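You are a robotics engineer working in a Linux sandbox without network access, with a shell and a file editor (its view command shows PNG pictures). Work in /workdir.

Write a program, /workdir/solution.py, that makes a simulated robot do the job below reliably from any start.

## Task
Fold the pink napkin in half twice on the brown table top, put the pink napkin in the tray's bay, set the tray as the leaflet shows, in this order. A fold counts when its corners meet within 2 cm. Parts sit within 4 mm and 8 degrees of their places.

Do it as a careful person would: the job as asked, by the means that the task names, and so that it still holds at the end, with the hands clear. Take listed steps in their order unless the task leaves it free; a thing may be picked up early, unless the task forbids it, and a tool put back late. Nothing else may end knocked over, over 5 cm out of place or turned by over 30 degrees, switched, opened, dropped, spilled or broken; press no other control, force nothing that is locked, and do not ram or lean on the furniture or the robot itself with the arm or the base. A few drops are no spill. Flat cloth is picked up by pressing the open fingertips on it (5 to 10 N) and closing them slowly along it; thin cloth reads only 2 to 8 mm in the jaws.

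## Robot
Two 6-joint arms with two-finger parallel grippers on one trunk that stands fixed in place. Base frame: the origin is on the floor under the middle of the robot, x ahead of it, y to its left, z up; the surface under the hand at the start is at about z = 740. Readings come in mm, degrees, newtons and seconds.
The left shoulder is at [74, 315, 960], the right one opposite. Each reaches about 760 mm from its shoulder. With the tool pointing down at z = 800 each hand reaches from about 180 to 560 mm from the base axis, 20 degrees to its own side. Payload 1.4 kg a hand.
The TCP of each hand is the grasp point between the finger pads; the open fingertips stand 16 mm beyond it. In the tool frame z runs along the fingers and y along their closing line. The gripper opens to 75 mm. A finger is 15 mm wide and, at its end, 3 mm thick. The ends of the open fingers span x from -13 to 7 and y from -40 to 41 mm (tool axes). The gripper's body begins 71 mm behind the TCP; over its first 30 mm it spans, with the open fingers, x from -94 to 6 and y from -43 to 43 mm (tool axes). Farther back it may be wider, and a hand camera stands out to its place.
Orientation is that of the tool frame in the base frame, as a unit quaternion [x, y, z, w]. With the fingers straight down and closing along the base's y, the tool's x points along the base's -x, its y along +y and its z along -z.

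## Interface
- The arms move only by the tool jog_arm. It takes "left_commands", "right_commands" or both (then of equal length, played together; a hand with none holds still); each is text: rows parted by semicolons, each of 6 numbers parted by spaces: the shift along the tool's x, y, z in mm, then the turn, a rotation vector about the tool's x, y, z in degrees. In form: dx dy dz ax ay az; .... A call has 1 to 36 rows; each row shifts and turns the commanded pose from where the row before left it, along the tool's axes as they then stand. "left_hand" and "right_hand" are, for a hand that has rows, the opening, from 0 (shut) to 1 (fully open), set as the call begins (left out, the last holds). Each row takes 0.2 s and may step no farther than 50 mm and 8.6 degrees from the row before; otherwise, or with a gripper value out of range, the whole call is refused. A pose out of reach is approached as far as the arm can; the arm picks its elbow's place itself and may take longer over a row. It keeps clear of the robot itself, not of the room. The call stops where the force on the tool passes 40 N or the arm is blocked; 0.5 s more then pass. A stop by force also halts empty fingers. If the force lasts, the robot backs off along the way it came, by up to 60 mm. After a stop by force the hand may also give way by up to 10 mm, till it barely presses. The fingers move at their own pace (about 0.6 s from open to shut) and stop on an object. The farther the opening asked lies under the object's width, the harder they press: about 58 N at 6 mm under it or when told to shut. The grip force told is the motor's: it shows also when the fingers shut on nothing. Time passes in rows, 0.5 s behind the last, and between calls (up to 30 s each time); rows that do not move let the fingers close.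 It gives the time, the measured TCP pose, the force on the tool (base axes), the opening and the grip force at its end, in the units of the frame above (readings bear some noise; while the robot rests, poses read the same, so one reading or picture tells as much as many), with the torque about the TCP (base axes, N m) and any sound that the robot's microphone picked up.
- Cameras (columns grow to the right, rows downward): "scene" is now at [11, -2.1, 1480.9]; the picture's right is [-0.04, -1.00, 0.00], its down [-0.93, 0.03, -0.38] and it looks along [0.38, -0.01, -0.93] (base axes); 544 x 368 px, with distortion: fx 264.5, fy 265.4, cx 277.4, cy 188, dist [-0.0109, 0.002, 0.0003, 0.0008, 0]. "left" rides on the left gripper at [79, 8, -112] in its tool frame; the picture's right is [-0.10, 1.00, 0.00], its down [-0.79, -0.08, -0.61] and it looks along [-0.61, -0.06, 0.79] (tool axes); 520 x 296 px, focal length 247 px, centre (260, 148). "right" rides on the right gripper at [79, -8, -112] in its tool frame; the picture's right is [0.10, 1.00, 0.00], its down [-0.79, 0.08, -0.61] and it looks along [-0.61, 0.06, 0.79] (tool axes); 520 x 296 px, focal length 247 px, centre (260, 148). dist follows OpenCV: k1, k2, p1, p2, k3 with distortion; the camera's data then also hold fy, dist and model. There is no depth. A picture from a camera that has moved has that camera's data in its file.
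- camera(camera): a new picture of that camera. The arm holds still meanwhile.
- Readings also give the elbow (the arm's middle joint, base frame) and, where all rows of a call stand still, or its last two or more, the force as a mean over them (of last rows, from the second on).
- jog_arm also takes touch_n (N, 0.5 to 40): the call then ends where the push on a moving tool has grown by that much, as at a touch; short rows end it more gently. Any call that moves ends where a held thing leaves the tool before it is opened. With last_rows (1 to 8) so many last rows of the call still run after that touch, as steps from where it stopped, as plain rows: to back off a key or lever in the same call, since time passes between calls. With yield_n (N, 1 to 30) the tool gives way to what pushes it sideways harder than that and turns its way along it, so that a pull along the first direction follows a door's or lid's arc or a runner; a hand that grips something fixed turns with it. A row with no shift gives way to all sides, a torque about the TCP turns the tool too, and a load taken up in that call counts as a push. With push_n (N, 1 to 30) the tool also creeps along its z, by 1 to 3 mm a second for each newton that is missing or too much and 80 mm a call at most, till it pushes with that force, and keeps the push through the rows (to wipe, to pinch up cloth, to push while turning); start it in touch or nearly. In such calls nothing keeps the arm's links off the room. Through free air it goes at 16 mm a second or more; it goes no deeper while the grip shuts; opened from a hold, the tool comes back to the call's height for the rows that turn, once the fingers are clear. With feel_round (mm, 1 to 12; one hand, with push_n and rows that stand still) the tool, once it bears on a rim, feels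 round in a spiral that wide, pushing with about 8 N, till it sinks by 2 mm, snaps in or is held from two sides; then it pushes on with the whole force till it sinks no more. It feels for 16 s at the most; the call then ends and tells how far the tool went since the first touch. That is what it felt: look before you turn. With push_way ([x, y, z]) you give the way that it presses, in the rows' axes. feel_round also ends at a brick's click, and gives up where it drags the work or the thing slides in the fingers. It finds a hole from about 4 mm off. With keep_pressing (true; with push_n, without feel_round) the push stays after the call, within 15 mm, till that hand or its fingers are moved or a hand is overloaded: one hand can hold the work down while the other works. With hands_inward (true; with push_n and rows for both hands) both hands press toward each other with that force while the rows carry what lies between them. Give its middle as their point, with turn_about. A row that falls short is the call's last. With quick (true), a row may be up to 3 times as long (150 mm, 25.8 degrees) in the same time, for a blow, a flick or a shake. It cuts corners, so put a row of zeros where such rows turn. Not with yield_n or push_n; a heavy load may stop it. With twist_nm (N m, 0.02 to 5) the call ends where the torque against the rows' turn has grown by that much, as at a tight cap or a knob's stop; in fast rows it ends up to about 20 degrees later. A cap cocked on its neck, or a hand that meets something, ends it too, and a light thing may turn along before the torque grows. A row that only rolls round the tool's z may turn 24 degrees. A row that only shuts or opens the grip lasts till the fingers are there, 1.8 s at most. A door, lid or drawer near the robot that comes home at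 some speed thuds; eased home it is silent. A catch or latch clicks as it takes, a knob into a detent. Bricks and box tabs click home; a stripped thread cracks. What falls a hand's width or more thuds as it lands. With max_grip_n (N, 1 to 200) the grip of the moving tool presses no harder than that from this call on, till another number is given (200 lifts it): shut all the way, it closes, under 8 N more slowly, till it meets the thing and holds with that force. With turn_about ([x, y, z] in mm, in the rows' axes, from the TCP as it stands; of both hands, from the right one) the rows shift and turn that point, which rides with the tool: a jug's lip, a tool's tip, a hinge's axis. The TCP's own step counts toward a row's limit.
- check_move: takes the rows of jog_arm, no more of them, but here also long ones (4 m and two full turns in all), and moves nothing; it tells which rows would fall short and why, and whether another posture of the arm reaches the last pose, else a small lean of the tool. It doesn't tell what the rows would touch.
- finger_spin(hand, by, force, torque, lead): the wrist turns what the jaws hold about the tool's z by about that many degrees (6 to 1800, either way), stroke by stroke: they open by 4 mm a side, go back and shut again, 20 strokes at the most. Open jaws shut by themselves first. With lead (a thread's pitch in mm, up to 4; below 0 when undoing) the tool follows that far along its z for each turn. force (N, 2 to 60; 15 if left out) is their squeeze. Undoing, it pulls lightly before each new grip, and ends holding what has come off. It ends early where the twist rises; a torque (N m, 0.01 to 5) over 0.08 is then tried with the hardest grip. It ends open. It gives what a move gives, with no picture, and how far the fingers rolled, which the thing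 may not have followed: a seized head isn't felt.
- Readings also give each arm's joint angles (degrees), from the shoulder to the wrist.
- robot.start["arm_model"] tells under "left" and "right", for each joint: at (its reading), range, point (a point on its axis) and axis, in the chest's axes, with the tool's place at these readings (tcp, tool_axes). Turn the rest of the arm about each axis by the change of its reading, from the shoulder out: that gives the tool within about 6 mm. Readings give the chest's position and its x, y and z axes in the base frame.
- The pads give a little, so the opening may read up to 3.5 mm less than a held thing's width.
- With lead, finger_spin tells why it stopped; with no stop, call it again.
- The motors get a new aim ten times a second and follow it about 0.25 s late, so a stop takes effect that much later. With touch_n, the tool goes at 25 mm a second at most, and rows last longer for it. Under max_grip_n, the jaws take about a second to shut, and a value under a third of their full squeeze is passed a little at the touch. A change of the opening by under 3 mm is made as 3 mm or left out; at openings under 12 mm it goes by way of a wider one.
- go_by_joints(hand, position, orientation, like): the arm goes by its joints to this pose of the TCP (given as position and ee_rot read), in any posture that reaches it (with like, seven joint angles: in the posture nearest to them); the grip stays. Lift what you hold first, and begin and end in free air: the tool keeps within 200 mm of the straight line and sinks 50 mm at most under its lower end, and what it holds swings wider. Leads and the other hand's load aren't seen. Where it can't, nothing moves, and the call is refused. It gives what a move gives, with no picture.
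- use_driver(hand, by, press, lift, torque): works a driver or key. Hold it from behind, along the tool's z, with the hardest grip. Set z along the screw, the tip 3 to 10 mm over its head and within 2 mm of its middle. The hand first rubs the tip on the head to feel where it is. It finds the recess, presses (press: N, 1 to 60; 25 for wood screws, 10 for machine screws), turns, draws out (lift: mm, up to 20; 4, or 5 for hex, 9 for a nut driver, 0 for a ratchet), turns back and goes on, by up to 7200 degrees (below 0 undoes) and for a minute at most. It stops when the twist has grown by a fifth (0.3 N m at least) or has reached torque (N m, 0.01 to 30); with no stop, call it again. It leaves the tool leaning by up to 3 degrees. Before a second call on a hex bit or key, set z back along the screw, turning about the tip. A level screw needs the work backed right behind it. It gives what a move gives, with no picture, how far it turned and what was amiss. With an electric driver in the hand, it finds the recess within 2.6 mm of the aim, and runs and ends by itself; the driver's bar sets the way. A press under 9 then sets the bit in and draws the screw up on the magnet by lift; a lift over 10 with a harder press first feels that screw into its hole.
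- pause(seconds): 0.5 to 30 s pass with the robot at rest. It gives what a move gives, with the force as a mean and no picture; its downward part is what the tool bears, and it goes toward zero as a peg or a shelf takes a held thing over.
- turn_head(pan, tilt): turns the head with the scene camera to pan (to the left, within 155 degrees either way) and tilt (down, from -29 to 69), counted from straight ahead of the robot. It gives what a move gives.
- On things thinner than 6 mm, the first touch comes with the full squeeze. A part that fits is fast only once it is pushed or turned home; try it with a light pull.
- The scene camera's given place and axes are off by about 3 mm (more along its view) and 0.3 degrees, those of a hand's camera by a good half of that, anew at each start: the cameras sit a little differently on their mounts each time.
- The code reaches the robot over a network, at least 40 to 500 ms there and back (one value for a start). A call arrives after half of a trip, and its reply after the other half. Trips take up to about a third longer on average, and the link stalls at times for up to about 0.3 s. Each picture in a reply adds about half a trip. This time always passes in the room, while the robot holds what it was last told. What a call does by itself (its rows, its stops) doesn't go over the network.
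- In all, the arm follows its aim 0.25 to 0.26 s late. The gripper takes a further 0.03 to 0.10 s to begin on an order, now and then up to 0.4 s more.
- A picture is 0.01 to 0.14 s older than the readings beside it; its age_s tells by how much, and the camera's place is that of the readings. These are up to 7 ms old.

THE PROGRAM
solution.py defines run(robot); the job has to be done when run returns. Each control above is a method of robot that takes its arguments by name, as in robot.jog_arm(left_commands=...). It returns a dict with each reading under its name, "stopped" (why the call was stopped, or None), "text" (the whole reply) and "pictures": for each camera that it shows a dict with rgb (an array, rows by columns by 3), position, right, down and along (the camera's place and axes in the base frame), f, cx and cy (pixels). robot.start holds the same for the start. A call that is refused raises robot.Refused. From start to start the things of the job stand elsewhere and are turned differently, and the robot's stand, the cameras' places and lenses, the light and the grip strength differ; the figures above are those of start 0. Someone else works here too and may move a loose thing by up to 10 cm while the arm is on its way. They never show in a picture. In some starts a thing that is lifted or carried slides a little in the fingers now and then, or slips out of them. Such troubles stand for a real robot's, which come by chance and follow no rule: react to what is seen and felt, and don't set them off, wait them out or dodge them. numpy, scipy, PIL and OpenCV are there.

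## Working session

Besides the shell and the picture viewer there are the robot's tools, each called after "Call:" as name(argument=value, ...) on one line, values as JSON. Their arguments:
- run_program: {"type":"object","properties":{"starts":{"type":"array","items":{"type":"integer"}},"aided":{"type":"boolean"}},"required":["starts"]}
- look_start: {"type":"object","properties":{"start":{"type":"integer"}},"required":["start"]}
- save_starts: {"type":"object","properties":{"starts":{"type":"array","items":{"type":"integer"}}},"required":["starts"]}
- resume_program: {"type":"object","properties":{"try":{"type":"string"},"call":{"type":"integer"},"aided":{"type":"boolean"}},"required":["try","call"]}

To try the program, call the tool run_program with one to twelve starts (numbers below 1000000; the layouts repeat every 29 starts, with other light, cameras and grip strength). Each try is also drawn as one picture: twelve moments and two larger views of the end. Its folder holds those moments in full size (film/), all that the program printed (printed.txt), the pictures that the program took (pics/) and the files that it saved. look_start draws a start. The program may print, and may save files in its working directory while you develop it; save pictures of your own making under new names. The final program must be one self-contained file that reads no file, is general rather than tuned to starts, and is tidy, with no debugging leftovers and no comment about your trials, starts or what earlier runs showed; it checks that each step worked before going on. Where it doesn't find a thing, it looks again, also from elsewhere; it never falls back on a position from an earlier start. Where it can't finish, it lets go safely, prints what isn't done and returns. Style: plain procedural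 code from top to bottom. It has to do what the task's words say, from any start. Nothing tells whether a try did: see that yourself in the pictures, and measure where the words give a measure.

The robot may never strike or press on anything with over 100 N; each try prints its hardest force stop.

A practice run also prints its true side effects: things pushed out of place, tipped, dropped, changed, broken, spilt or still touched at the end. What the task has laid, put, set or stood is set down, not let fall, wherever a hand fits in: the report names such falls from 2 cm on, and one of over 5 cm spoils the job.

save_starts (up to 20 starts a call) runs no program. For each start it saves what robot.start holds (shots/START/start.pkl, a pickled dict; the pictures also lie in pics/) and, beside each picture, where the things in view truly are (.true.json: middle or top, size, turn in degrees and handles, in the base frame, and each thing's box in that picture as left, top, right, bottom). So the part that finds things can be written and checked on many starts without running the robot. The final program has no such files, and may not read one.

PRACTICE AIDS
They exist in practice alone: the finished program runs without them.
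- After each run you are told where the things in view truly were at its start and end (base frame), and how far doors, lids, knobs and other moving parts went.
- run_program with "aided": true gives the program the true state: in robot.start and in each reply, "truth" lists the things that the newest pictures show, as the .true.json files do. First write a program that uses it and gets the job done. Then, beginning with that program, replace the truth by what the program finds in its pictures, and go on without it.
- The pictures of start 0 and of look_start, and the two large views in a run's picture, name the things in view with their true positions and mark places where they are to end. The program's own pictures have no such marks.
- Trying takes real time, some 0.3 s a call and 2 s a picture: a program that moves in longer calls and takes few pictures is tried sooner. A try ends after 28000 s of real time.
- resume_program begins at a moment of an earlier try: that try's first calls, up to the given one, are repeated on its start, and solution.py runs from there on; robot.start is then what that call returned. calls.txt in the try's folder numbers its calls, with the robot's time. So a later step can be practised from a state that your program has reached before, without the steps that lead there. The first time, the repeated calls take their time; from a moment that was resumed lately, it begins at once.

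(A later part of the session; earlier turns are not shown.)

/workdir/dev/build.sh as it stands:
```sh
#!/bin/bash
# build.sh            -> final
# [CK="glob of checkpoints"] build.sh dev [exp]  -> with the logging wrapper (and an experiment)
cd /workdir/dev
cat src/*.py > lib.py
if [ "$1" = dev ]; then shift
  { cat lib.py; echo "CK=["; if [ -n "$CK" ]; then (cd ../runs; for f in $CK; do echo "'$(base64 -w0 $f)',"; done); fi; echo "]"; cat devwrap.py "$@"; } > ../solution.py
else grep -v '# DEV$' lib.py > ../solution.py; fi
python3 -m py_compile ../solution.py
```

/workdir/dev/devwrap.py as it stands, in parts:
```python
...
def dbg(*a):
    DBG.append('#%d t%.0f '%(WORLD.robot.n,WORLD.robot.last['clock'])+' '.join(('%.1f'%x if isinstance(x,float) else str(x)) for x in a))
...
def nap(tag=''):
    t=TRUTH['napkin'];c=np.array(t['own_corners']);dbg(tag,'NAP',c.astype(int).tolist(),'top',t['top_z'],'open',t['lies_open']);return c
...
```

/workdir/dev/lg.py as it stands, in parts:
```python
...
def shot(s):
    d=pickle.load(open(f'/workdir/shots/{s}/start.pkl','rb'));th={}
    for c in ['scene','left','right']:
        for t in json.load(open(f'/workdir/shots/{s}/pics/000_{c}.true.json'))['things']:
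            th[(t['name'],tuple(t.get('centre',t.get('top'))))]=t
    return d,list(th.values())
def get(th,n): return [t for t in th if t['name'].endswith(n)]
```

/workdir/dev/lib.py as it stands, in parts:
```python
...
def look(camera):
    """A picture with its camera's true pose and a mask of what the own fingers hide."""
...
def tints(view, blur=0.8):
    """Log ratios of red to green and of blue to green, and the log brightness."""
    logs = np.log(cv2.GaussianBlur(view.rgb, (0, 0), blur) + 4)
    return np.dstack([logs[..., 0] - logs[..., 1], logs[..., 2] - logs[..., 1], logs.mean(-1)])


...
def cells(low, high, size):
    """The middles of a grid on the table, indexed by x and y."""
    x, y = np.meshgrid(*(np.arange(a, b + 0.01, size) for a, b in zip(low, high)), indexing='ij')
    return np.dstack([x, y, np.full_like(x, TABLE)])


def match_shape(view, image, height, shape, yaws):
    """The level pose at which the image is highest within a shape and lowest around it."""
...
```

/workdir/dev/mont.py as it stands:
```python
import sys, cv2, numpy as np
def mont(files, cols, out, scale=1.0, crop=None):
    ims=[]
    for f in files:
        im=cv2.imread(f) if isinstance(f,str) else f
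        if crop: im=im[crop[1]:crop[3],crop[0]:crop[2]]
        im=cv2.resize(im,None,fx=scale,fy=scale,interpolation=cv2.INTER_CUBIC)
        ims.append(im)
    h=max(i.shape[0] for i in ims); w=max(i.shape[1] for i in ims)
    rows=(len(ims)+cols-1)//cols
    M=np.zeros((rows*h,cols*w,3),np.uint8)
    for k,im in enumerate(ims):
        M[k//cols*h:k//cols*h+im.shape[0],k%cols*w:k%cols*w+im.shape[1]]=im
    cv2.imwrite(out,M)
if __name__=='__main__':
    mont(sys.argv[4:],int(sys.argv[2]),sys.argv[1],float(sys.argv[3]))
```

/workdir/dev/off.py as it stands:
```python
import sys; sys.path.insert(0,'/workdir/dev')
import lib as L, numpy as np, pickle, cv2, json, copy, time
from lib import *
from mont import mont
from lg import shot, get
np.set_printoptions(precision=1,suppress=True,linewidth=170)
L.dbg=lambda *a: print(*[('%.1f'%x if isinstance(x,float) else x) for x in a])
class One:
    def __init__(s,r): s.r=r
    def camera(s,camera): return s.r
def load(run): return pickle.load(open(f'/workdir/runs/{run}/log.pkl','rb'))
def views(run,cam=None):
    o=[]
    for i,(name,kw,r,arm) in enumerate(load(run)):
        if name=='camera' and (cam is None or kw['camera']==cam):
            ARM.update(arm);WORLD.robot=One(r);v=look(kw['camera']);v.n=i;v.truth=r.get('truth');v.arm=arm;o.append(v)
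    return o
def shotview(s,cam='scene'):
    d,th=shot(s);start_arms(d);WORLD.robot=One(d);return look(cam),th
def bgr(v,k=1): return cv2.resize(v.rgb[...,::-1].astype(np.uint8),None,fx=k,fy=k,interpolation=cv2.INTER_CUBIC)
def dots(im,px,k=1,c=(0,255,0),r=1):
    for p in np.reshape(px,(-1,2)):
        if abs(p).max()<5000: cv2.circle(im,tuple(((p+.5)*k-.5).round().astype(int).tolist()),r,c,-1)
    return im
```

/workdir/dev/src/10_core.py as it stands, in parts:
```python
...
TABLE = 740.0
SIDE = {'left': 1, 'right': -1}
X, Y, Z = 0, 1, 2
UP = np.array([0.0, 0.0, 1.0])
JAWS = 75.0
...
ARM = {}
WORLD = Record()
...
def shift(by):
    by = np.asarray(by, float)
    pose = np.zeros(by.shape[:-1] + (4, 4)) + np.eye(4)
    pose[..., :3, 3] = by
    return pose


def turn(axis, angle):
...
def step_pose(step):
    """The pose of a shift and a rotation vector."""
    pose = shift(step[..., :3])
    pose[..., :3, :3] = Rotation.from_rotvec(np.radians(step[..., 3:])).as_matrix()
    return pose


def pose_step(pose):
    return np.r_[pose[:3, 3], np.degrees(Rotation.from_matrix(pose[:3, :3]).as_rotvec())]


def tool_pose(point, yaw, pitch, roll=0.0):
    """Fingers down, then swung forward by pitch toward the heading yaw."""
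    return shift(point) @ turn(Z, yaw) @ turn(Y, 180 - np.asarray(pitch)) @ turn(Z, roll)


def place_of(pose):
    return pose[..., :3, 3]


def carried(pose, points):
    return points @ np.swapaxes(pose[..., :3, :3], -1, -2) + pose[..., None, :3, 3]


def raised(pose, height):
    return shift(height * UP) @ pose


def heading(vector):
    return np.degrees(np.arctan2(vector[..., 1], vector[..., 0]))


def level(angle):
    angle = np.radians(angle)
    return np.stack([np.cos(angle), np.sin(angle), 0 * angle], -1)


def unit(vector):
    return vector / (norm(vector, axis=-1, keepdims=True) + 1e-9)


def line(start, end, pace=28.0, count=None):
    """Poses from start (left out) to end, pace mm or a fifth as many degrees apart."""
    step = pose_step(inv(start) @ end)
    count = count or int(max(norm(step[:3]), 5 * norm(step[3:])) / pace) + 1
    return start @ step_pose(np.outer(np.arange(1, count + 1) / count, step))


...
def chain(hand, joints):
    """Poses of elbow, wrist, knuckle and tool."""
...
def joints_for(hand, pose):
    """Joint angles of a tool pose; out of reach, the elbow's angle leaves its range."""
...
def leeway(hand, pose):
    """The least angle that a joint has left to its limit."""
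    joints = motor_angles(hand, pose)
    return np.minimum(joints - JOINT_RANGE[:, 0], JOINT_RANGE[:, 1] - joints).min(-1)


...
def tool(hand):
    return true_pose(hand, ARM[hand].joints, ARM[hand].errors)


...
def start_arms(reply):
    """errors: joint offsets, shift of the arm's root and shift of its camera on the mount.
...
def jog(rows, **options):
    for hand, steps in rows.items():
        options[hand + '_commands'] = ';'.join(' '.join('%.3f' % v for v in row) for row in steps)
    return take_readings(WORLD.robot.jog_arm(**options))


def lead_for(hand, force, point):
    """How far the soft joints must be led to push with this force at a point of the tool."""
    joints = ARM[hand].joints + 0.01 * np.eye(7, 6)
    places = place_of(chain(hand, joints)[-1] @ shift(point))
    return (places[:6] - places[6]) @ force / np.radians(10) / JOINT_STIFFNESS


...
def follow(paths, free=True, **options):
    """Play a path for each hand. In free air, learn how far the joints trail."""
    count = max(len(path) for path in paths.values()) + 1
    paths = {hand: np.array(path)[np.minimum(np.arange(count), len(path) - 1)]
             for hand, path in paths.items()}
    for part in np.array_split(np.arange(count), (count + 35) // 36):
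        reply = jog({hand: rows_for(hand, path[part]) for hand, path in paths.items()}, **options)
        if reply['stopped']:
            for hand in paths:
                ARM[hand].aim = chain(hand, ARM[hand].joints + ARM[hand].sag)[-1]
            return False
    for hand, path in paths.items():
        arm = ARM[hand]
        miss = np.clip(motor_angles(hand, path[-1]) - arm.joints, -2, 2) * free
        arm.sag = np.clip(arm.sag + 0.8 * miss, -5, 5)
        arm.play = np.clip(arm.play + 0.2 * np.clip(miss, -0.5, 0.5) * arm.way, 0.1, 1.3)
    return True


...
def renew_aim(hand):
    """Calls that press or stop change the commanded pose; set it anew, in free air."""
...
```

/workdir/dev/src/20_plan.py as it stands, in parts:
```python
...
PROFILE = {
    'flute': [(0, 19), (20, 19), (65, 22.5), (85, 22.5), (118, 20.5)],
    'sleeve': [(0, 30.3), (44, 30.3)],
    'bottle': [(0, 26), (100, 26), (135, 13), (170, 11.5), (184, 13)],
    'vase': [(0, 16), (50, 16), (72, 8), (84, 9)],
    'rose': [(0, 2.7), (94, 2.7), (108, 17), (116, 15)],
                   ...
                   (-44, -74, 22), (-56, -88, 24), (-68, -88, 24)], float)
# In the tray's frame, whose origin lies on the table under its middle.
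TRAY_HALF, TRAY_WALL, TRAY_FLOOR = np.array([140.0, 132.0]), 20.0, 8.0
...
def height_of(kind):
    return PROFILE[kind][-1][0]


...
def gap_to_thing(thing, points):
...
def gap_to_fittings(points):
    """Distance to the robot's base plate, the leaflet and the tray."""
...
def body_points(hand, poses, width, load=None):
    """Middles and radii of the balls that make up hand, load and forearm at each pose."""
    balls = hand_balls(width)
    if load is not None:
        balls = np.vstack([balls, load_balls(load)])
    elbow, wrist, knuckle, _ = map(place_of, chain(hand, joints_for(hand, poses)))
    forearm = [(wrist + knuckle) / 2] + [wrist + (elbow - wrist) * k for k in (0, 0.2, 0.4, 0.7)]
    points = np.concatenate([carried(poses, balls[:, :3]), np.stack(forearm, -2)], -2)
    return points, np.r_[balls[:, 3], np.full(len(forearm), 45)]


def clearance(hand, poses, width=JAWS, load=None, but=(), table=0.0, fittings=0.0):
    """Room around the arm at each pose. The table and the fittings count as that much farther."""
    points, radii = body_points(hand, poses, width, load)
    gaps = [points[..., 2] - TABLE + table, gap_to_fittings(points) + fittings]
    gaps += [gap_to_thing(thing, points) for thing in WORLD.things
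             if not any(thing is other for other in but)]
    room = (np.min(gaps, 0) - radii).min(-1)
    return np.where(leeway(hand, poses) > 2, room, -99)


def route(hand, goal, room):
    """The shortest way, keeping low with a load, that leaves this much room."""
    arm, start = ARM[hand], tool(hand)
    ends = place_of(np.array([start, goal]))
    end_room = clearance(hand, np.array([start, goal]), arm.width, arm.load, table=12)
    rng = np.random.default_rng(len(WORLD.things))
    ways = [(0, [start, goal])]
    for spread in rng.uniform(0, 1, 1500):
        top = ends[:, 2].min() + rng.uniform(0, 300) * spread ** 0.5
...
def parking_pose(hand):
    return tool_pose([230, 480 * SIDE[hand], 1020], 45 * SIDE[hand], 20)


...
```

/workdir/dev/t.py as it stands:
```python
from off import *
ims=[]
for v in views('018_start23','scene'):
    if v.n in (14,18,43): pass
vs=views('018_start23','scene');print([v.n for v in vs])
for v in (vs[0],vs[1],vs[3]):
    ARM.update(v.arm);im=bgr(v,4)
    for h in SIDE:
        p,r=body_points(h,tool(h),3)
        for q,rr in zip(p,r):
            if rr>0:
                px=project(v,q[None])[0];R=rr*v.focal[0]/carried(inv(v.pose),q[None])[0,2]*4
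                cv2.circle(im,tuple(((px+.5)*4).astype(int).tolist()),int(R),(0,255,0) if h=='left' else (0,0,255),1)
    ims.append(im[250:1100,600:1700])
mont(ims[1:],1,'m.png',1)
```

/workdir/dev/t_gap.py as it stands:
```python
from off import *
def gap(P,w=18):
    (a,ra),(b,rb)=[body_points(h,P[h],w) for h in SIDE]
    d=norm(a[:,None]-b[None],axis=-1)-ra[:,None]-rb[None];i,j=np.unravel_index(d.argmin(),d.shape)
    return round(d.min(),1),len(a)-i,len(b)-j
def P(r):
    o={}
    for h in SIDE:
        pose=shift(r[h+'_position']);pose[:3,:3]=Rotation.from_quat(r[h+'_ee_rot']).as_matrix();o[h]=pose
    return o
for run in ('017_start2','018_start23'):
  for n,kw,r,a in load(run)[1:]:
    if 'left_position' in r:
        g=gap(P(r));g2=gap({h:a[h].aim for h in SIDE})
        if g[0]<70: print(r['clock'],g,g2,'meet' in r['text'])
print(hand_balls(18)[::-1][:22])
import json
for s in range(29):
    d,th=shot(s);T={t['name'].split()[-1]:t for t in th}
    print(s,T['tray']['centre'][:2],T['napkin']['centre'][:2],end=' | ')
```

View /workdir/dev/m.png

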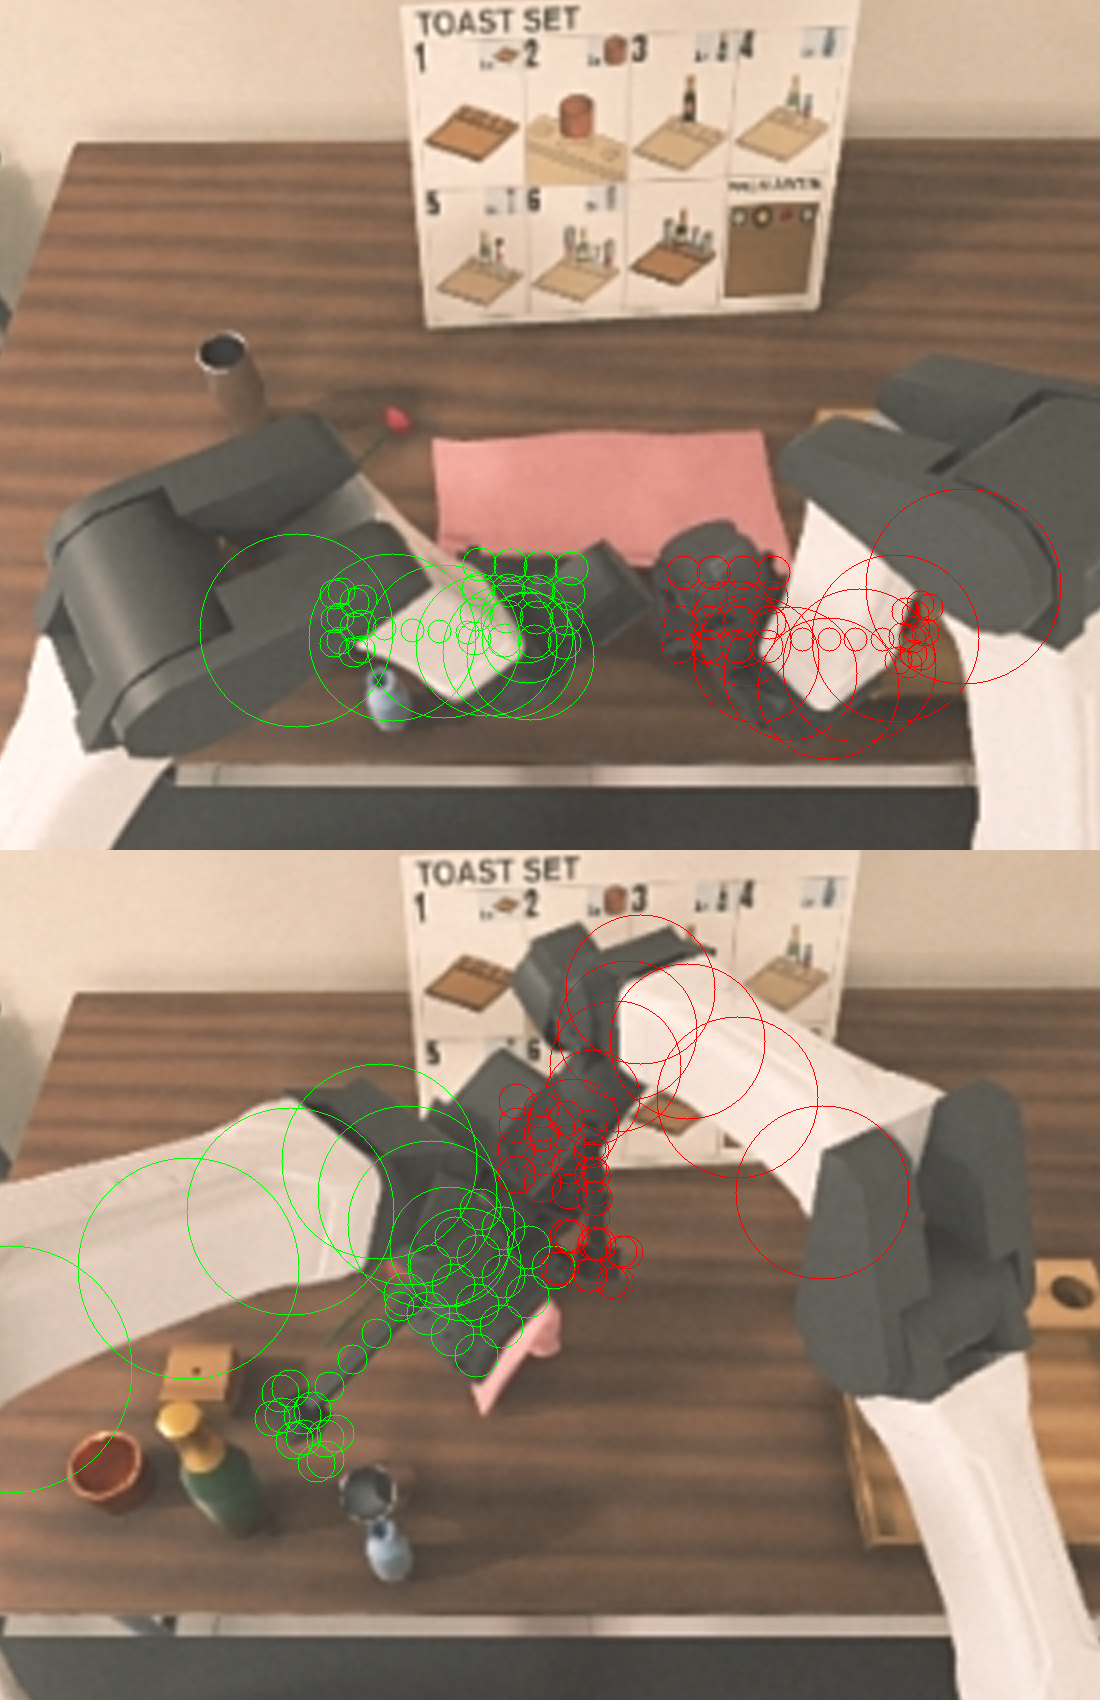

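```bash
cd /workdir/dev; python3 - <<'E'
s=open('src/20_plan.py').read()
old=s[s.index("    elbow, wrist, knuckle, _ = map(place_of"):s.index("def clearance")]
new='''    elbow, wrist, knuckle, _ = chain(hand, joints_for(hand, poses))
    links = [carried(poses, balls[:, :3]), carried(elbow, FOREARM), carried(knuckle, KNUCKLE)]
    return np.concatenate(links, -2), np.r_[balls[:, 3], np.full(len(FOREARM) + len(KNUCKLE), 43)]


def gap_between(first, second):
    """The least distance between two sets of balls."""
    (points, radii), (others, other_radii) = ((p[..., r > 0, :], r[r > 0]) for p, r in (first, second))
    spans = norm(points[..., :, None, :] - others[..., None, :, :], axis=-1)
    return (spans - radii[:, None] - other_radii).min((-1, -2))


'''
s=s.replace(old,new)
s=s.replace("# In the tray's frame","# Middles of the balls that make up forearm and wrist, in the frames of elbow and knuckle.\nFOREARM = np.array([(0, -245, 60), (0, -245, 60)], float)\nKNUCKLE = np.array([(-37, 0, 0), (-37, 0, 45), (0, 0, 35), (0, 0, 60)], float)\n# In the tray's frame")
s=s.replace("carried(elbow, FOREARM)","forearm").replace("    links = [","    forearm = np.stack([place_of(wrist + share * (elbow - wrist)) for share in (0, 0.2, 0.4, 0.7)], -2)\n    links = [").replace("len(FOREARM) + len(KNUCKLE)","4 + len(KNUCKLE)")
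s=s.replace("# Middles of the balls that make up forearm and wrist, in the frames of elbow and knuckle.\nFOREARM = np.array([(0, -245, 60), (0, -245, 60)], float)\n","# Middles of the balls that make up the wrist, in the knuckle's frame.\n")
open('src/20_plan.py','w').write(s)
E
./build.sh dev; sed -i 's/for v in (vs\[0\],vs\[1\],vs\[3\])/for v in (vs[1],vs[2],vs[3],vs[4])/; s/if rr>0:/if rr>40:/; s/mont(ims\[1:\],1,.m.png.,1)/mont(ims,2,"m.png",.7)/' t.py; python3 t.py; python3 t_gap.py | head -45 | awk 'NR==13||NR==14||NR==12||NR==28||NR==29||NR==30|| /True/'
```

```text
[15, 19, 30, 44, 48, 60]
135.6 (np.float64(-12.7), np.int64(1), np.int64(1)) (np.float64(-12.8), np.int64(1), np.int64(1)) False
136.4 (np.float64(-12.5), np.int64(1), np.int64(1)) (np.float64(-31.0), np.int64(1), np.int64(1)) True
138.4 (np.float64(-11.2), np.int64(1), np.int64(1)) (np.float64(397.8), np.int64(5), np.int64(1)) False
147.0 (np.float64(-7.8), np.int64(1), np.int64(1)) (np.float64(-14.9), np.int64(1), np.int64(1)) False
150.6 (np.float64(-8.5), np.int64(1), np.int64(1)) (np.float64(456.9), np.int64(5), np.int64(1)) True
151.5 (np.float64(-8.2), np.int64(1), np.int64(1)) (np.float64(456.9), np.int64(5), np.int64(1)) False
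```

View /workdir/dev/m.png

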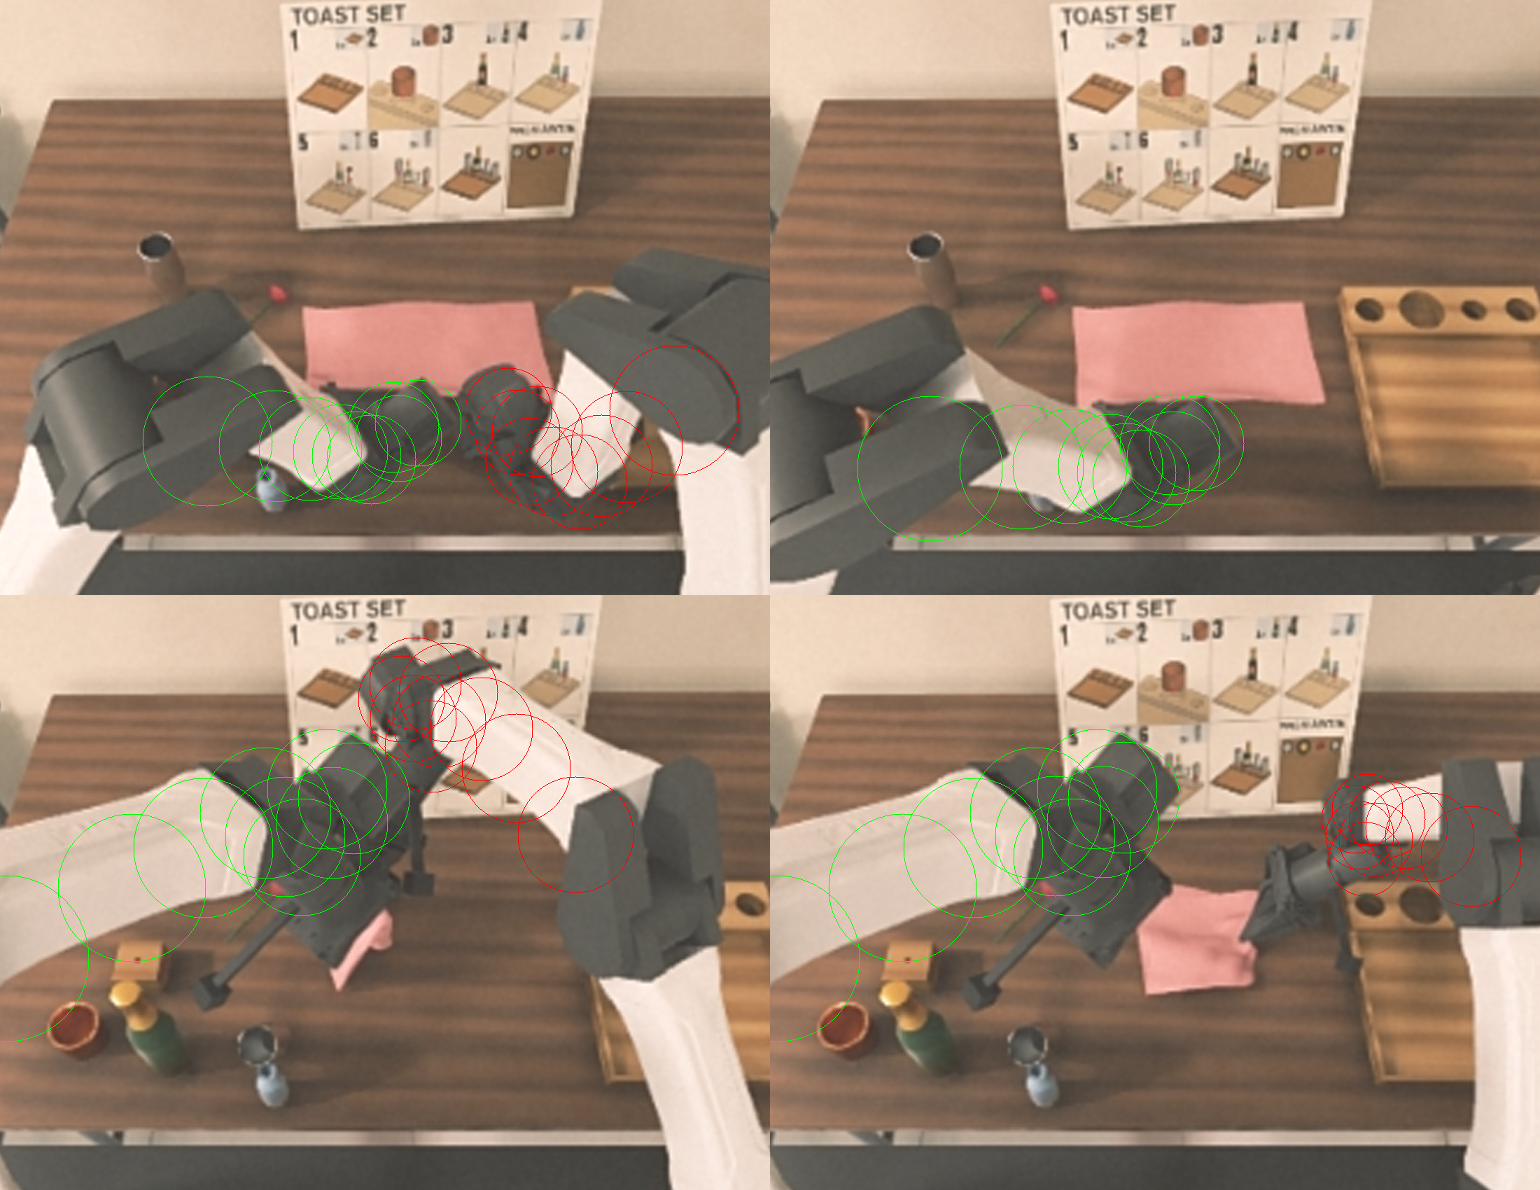

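```bash
cd /workdir/dev; python3 - <<'E'
s=open('src/10_core.py').read()
s=s.replace("""                ARM[hand].aim = chain(hand, ARM[hand].joints + ARM[hand].sag)[-1]
            return False
""","""                ARM[hand].aim = chain(hand, ARM[hand].joints + ARM[hand].sag)[-1]
            return False
        if 'out of reach' in reply['text']:
            dbg('SHORT', [l for l in reply['text'].split('\\n') if 'out of reach' in l])  # DEV
            for hand in paths:
                renew_aim(hand)
            return False
""")
s=s.replace("SIDE = {'left': 1, 'right': -1}\n","SIDE = {'left': 1, 'right': -1}\nOTHER = {'left': 'right', 'right': 'left'}\n")
open('src/10_core.py','w').write(s)
s=open('src/20_plan.py').read()
old=s[s.index("def clearance"):s.index("def route")]
new='''def clearance(hand, poses, width=JAWS, load=None, but=(), table=0.0, fittings=0.0, other=None):
    """Room around the arm at each pose. The table and the fittings count as that much farther.

    The other hand stands where it is, or at the poses given.
    """
    points, radii = body_points(hand, poses, width, load)
    gaps = [points[..., 2] - TABLE + table, gap_to_fittings(points) + fittings]
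    gaps += [gap_to_thing(thing, points) for thing in WORLD.things
             if not any(thing is one for one in but)]
    room = (np.min(gaps, 0) - radii).min(-1)
    other = tool(OTHER[hand]) if other is None else other
    if norm(place_of(poses) - place_of(other), axis=-1).min(initial=999) < 500:
        room = np.minimum(room, gap_between((points, radii), body_points(OTHER[hand], other, width)))
    return np.where(leeway(hand, poses) > 2, room, -99)


'''
s=s.replace(old,new)
open('src/20_plan.py','w').write(s)
E
cat > src/40_napkin.py <<'E'

# ---------------------------------------------------------------- the napkin

FINGERTIP = np.array([0.0, 0.0, 16.0])


def corners_of(outline):
    """Near left, near right, far right and far left corner of a roughly square outline."""
    yaw = (cv2.minAreaRect(outline[:, :2].astype(np.float32))[2] + 45) % 90 - 45
    local = carried(turn(Z, -yaw), outline)[:, :2]
    low, high = np.percentile(local, [2, 98], axis=0)
    side_of = np.argmin(abs(np.c_[local - low, local - high]), 1)
    sides = []
    for side in (0, 1, 2, 3):
        across, along = local[side_of == side][:, [side % 2, 1 - side % 2]].T
        fit = least_squares(lambda k: k[0] * (along - along.mean()) + k[1] - across,
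                            [0, np.median(across)], loss='soft_l1', f_scale=3).x
        sides.append((np.roll([1, -fit[0]], side), fit[1] - fit[0] * along.mean()))
    corners = [np.linalg.solve(*zip(sides[k - 1], sides[k])) for k in range(4)]
    return carried(turn(Z, yaw), np.c_[corners, np.full(4, outline[0, 2])])


def tip_pose(point, yaw, pitch):
    """The tool pose whose fingertips touch down at this point."""
    pose = tool_pose(point, yaw, pitch)
    lean = (UP @ pose[..., :3, :3])[..., :1]
    return pose @ shift(np.array([1.5, 0, 0]) - FINGERTIP + np.clip(lean / 0.1, -1, 1) * [7.5, 0, 0])


def leaning(pose, toward, angle):
    """The pose with the hand leant over toward a level direction, about its fingertips."""
    tip = place_of(pose @ shift(FINGERTIP))
    return shift(tip) @ step_pose(np.r_[0, 0, 0, np.cross(UP, toward) * angle]) @ shift(-tip) @ pose


def press_down(grips, force):
    """From just above these poses, press the fingertips down without tilting the hands."""
    follow({hand: line(tool(hand), raised(grip, 8), count=4) for hand, grip in grips.items()})
    follow({hand: line(raised(grip, 8), raised(grip, -2), count=4) for hand, grip in grips.items()}, free=False)
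    for hand in grips:
        ARM[hand].lead = lead_for(hand, -force * UP, FINGERTIP)
    follow({hand: [raised(grip, -2)] for hand, grip in grips.items()}, free=False)


def lift_off(hands, height=22):
    for hand in hands:
        ARM[hand].lead = np.zeros(6)
    follow({hand: line(tool(hand), raised(tool(hand), height), count=5) for hand in hands}, free=False)
    for hand in hands:
        renew_aim(hand)


def pinch(grips, force=7):
    """Pinch up the cloth under the open hands."""
    press_down(grips, force)
    dbg('pressed', [(pose_step(inv(g) @ tool(h))[:5], ARM[h].force) for h, g in grips.items()])  # DEV
    jog({hand: np.zeros((14, 6)) for hand in grips}, push_n=force, **{hand + '_hand': 0.0 for hand in grips})
    dbg('closed', [(pose_step(inv(g) @ tool(h))[:5], ARM[h].width, ARM[h].squeeze) for h, g in grips.items()])  # DEV


def fold_poses(grip, hang, toward, advance, lean):
    """Pinch, lift till both halves hang, lay them down with the crease leading, and draw off."""
    end = shift(advance * toward + 7 * UP) @ grip
    return np.array([grip,
                     leaning(raised(grip, hang + 15), toward, lean / 2),
                     leaning(shift((hang + 8) * UP - (hang + 25) * toward) @ end, toward, lean),
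                     leaning(end, toward, lean),
                     leaning(shift(30 * toward + 3 * UP) @ end, toward, lean),
                     leaning(shift(35 * toward + 45 * UP) @ end, toward, lean / 2)])


def plan_fold(corners, opening):
    """The best way for two hands to fold the napkin's long sides, or else its left and right, together."""
    ahead, aside = (corners[2] + corners[3] - corners[0] - corners[1]) / 2, (corners[0] + corners[3] - corners[1] - corners[2]) / 2
    first = norm(aside) > 0.75 * norm(ahead)
    middle = corners.mean(0)
    if first:
        crease, across = ahead, aside
        holds = [((way * (norm(ahead) / 2 - 48), -way * (norm(ahead) / 2 - 48)), (0, 0), pitches[::-way])
                 for way in (1, -1) for pitches in product((0, 12, 24), (10, 20, 28, 34, 40))]
    else:
        crease, across = aside, ahead
        holds = [((56, -56), (-90, 90), (pitch, pitch)) for pitch in (30, 35)]
    hang, plans = (norm(across) - opening) / 2, []
    for (offsets, yaws, pitches), way, advance, lean in product(holds, (1, -1), range(20, 200, 30), (30, 20)):
        toward = way * unit(across)
        keys = {hand: fold_poses(tip_pose(middle + offset * unit(crease), heading(ahead) + yaw, pitch), hang, toward, advance, lean)
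                for hand, offset, yaw, pitch in zip(SIDE, offsets, yaws, pitches)}
        landing = middle + np.array([(advance + reach) * toward + side * crease / 2 for side in (1, -1) for reach in (opening / 2, -hang - 10)])
        free = min(room_on_table(landing), 40)
        slack = min(leeway(hand, keys[hand]).min() for hand in SIDE)
        if free > 5 and slack > 3:
            cost = 0.5 * max(pitches) + 0.15 * sum(pitches) - 0.4 * lean + 0.05 * abs(advance - 100) - 0.3 * free - 1.5 * min(slack, 12)
            plans.append((cost, keys, (offsets, pitches, way, advance, lean, free, slack)))
    for cost, keys, info in sorted(plans, key=lambda plan: plan[0]):
        paths = {hand: np.concatenate([line(a, b, count=4) for a, b in zip(poses, poses[1:])]) for hand, poses in keys.items()}
        room = min(clearance(hand, paths[hand], 12, table=14, other=paths[OTHER[hand]]).min() for hand in SIDE)
        if room > 12:
            dbg('fold plan', np.r_[info[0], info[1], info[2:]], 'room', room)  # DEV
            return keys
    return None


def room_on_table(corners):
    """How far a patch with these corners keeps from the table's front edge and all that stands there."""
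    shares = np.array([np.outer([u, 1 - u], [v, 1 - v]).ravel() for u, v in product(np.linspace(0, 1, 12), repeat=2)])
    points = shares @ corners + 8 * UP
    gaps = [points[:, 0] - WORLD.table_front + 12, gap_to_fittings(points)]
    return np.min(gaps + [gap_to_thing(thing, points) for thing in WORLD.things])
E
./build.sh dev; cat >> off.py <<'E'
def world_from_shot(s):
    "truth world of a saved start; hands parked"
    d,th=shot(s);start_arms(d)
    for h in SIDE: ARM[h].joints=joints_for(h,parking_pose(h))
    WORLD.things=[];nap=None
    for t in th:
        kind=t['name'].split()[-1];c=np.array(t.get('centre',t.get('top')))
        if kind in PROFILE: WORLD.things.append(Record(kind=kind,pose=shift(c)@turn(Z,t['yaw'])@turn(Y,t['tilt'])@shift([0,0,-height_of(kind)/2])))
        if kind=='tray': WORLD.tray=shift([*c[:2],TABLE])@turn(Z,t['yaw']+90)
        if kind=='napkin': nap=np.array(t['own_corners'])
    WORLD.robot=One(d);v=look('scene');red,blue,bright=np.moveaxis(tints(v),-1,0)
    lf=[t for t in th if t['name']=='leaflet']
    WORLD.leaflet=shift([*lf[0]['centre'][:2],TABLE])@turn(Z,lf[0]['yaw']+90)@shift([-96,0,0]) if lf else match_shape(v, bright - 2 * abs(red), 0, leaflet_shape, range(-24, 25, 3))[0]
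    WORLD.table_front=WORLD.tray[0,3]-180
    return nap
E
cat > t.py <<'E'
from off import *
for s in range(29):
    c=world_from_shot(s);c[:,2]=741;t=time.time()
    c=c[[np.argmax((c-c.mean(0))@level(a)) for a in (135,-135,-45,45)]]
    WORLD.things=[x for x in WORLD.things if not (x.kind=='rose' and gap_to_thing(x,c.mean(0)+cells((-165,-165),(165,165),10).reshape(-1,3)-[0,0,740]).min()<15)]
    print(s,c.mean(0)[:2],'front',WORLD.table_front,'leaf',WORLD.leaflet[0,3].round(),end=' ')
    k=plan_fold(c,40)
    if k is None:
        c[:,0]+=WORLD.table_front+170-c[:,0].mean();print('DRAG',end=' ');k=plan_fold(c,40)
    if k is None: print('NONE');continue
    e=(place_of(k['left'][3]@shift(FINGERTIP))+place_of(k['right'][3]@shift(FINGERTIP)))/2;w=np.sign(k['left'][4][1,3]-k['left'][3][1,3]);y=e[1]-w*65
    c2=np.array([[e[0]-162,y+81,741],[e[0]-162,y-81,741],[e[0]+162,y-81,741],[e[0]+162,y+81,741]])
    print('     second',c2.mean(0)[:2],'%.1fs'%(time.time()-t),end=' ')
    if plan_fold(c2,40) is None: print('NONE')
E
python3 t.py
```

```text
0 [420.8 107.5] front 220.0 leaf 568.0 DRAG NONE
1 [386.5  -3.2] front 170.0 leaf 558.0 DRAG NONE
2 [454.  -43.5] front 270.0 leaf 636.0 DRAG NONE
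3 [370.8  57.5] front 170.0 leaf 601.0 DRAG NONE
4 [550.8  -5.2] front 320.0 leaf 620.0 DRAG NONE
5 [386.8 -51.2] front 220.0 leaf 660.0 DRAG NONE
6 [561.8  48.8] front 320.0 leaf 504.0 DRAG NONE
7 [501.5 106.2] front 270.0 leaf 528.0 DRAG NONE
8 [525.8  -6.2] front 320.0 leaf 624.0 DRAG NONE
9 [470.8 -92.5] front 270.0 leaf 740.0 DRAG NONE
10 [470.8 -92.5] front 270.0 leaf 724.0 DRAG NONE
11 [420.8  57.5] front 220.0 leaf 516.0 DRAG NONE
12 [526.8 -60.2] front 320.0 leaf 676.0 DRAG NONE
13 [439.8 -35.2] front 270.0 leaf 724.0 DRAG NONE
14 [520.8 -92.5] front 320.0 leaf 780.0 DRAG NONE
15 [356.8   8.8] front 170.0 leaf 620.0 DRAG NONE
16 [520.8   7.5] front 320.0 leaf 604.0 DRAG NONE
17 [420.8 -92.5] front 220.0 leaf 704.0 DRAG NONE
18 [499.8  -0.5] front 320.0 leaf 624.0 DRAG NONE
19 [ 394.8 -106.2] front 220.0 leaf 688.0 DRAG NONE
20 [502.5  50.2] front 270.0 leaf 492.0 DRAG NONE
21 [528.8  -5.5] front 320.0 leaf 516.0 DRAG NONE
22 [520.8 107.5] front 320.0 leaf 548.0 DRAG NONE
23 [420.8 -92.5] front 220.0 leaf 680.0 DRAG NONE
24 [527.8 -45.2] front 270.0 leaf 756.0 DRAG NONE
25 [420.8   7.5] front 220.0 leaf 644.0 DRAG NONE
26 [468.8 -51.2] front 220.0 leaf 696.0 DRAG NONE
27 [370.8 -42.5] front 170.0 leaf 555.0 DRAG NONE
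28 [520.8  57.5] front 320.0 leaf 624.0 DRAG NONE
```

```bash
cd /workdir/dev; python3 - <<'E'
s=open('off.py').read()
s=s.replace("else match_shape(v, bright - 2 * abs(red), 0, leaflet_shape, range(-24, 25, 3))[0]","else shift([nap[:,0].max()+25,nap[:,1].mean(),TABLE])")
s=s.replace("    WORLD.robot=One(d);v=look('scene');red,blue,bright=np.moveaxis(tints(v),-1,0)\n","")
open('off.py','w').write(s)
E
cat > t2.py <<'E'
from off import *
c=world_from_shot(2);c[:,2]=741
mid=c.mean(0)
for pn,pf in ((0,20),(0,34),(12,28),(12,34),(24,34),(24,40),(-15,28)):
  for near in SIDE:
    far=OTHER[near]
    k={near:fold_poses(tip_pose(mid-[114,0,0],0,pn),142,np.array([0,1.,0]),80,25),far:fold_poses(tip_pose(mid+[114,0,0],0,pf),142,np.array([0,1.,0]),80,25)}
    print(pn,pf,near,'gap',gap_between(body_points('left',k['left'],12),body_points('right',k['right'],12)),[leeway(h,k[h]).min().round() for h in SIDE],[clearance(h,k[h],12,table=14).min().round() for h in SIDE])
E
python3 t2.py
```

```text
0 20 left gap [-30.  -39.7 -61.  -27.7 -25.1 -29.4] [np.float64(25.0), np.float64(-8.0)] [np.float64(15.0), np.float64(-99.0)]
0 20 right gap [-21.6 -41.3 -31.5 -16.8  -6.1 -21.4] [np.float64(-8.0), np.float64(-12.0)] [np.float64(-99.0), np.float64(-99.0)]
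0 34 left gap [-35.2 -50.3 -44.3 -49.2 -43.3 -50.5] [np.float64(25.0), np.float64(-8.0)] [np.float64(15.0), np.float64(-99.0)]
0 34 right gap [-41.2 -58.4 -52.3 -41.1 -21.9 -37.7] [np.float64(-8.0), np.float64(-12.0)] [np.float64(-99.0), np.float64(-99.0)]
12 28 left gap [-15.4 -46.3 -44.6 -13.  -15.4 -15.5] [np.float64(38.0), np.float64(-8.0)] [np.float64(15.0), np.float64(-99.0)]
12 28 right gap [-18.2 -43.3 -29.2 -21.  -11.1 -20.7] [np.float64(-8.0), np.float64(-8.0)] [np.float64(-99.0), np.float64(-99.0)]
12 34 left gap [-19.5 -53.  -45.7 -19.7 -25.  -22.5] [np.float64(38.0), np.float64(-8.0)] [np.float64(15.0), np.float64(-99.0)]
12 34 right gap [-21.4 -40.2 -39.8 -32.2 -23.3 -26.5] [np.float64(-8.0), np.float64(-8.0)] [np.float64(-99.0), np.float64(-99.0)]
24 34 left gap [  3.8 -23.1 -22.3   5.2  11.   -1.9] [np.float64(36.0), np.float64(-8.0)] [np.float64(15.0), np.float64(-99.0)]
24 34 right gap [ -4.4 -27.5 -24.3   1.7  -1.9  -9. ] [np.float64(-8.0), np.float64(12.0)] [np.float64(-99.0), np.float64(15.0)]
24 40 left gap [ -7.4 -33.2 -32.9  -4.5   1.5 -12. ] [np.float64(36.0), np.float64(-8.0)] [np.float64(15.0), np.float64(-99.0)]
24 40 right gap [ -6.  -31.9 -28.  -13.1 -17.3 -21.4] [np.float64(11.0), np.float64(12.0)] [np.float64(15.0), np.float64(15.0)]
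-15 28 left gap [-39.  -52.7 -54.7 -57.4 -62.7 -56.8] [np.float64(5.0), np.float64(-8.0)] [np.float64(14.0), np.float64(-99.0)]
-15 28 right gap [-38.2 -41.9 -55.9 -20.9 -16.5 -21.3] [np.float64(-8.0), np.float64(-18.0)] [np.float64(-99.0), np.float64(-99.0)]
```

```bash
cd /workdir/dev; cat > t2.py <<'E'
from off import *
c=world_from_shot(2);WORLD.things=[];WORLD.leaflet=shift([900,0,740])
for xc,yc in ((400,-100),(400,0),(490,-100),(490,0),(490,50)):
  mid=np.array([xc,yc,741.]);R=[]
  for near,pn,pf,way,adv,lean,d in product(SIDE,(25,32,39,45),(32,39,45),(1,-1),(30,80,130),(0,15,30),(115,128)):
    far=OTHER[near];tw=np.array([0,way,0.])
    k={near:fold_poses(tip_pose(mid-[d,0,0],0,pn),142,tw,adv,lean),far:fold_poses(tip_pose(mid+[d,0,0],0,pf),142,tw,adv,lean)}
    lw=min(leeway(h,k[h]).min() for h in SIDE)
    if lw<3: continue
    g=gap_between(body_points('left',k['left'],12),body_points('right',k['right'],12)).min()
    cl=min(clearance(h,k[h],12,table=14,other=shift([5000,0,0])).min() for h in SIDE)
    R.append((round(min(g,cl+10)),near,pn,pf,way,adv,lean,d,round(lw),round(g),round(cl)))
  print(xc,yc);[print('  ',r) for r in sorted(R,reverse=True)[:5]]
E
python3 t2.py
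```

```text
400 -100
   (-6, 'right', 45, 45, 1, 130, 30, 115, 23, 36, -16)
   (-6, 'right', 45, 45, 1, 80, 30, 115, 23, 36, -16)
   (-6, 'right', 45, 39, 1, 130, 30, 115, 23, 45, -16)
   (-6, 'right', 45, 39, 1, 80, 30, 115, 22, 45, -16)
   (-6, 'left', 45, 45, 1, 80, 30, 115, 20, 23, -16)
400 0
   (-5, 'right', 25, 39, 1, 130, 0, 128, 28, 3, -15)
   (-5, 'right', 25, 32, 1, 130, 0, 115, 13, 1, -15)
   (-5, 'left', 25, 39, -1, 130, 0, 128, 28, 3, -15)
   (-5, 'left', 25, 32, -1, 130, 0, 115, 13, 1, -15)
   (-6, 'right', 45, 45, 1, 80, 30, 115, 8, 29, -16)
490 -100
   (-16, 'left', 45, 45, -1, 30, 15, 128, 5, -16, 15)
   (-17, 'left', 45, 45, 1, 30, 30, 115, 12, -17, 15)
   (-20, 'left', 45, 45, 1, 80, 15, 115, 7, -20, 15)
   (-23, 'left', 39, 45, 1, 30, 30, 115, 12, -23, 15)
   (-25, 'left', 45, 45, 1, 30, 15, 128, 18, -25, 15)
490 0
   (-2, 'right', 45, 45, 1, 30, 30, 115, 4, -2, 15)
   (-2, 'left', 45, 45, -1, 30, 30, 115, 4, -2, 15)
   (-5, 'right', 45, 45, 1, 130, 15, 128, 5, -5, 15)
   (-5, 'left', 45, 45, -1, 130, 15, 128, 5, -5, 15)
   (-20, 'right', 39, 45, 1, 30, 30, 115, 4, -20, 15)
490 50
   (0, 'left', 45, 45, -1, 80, 30, 115, 4, 0, 15)
   (-11, 'right', 45, 45, 1, 80, 15, 128, 5, -11, 15)
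   (-18, 'left', 39, 45, -1, 80, 30, 115, 4, -18, 15)
   (-20, 'right', 45, 45, -1, 30, 15, 115, 7, -20, 15)
   (-25, 'right', 39, 45, -1, 30, 15, 115, 7, -25, 15)
```

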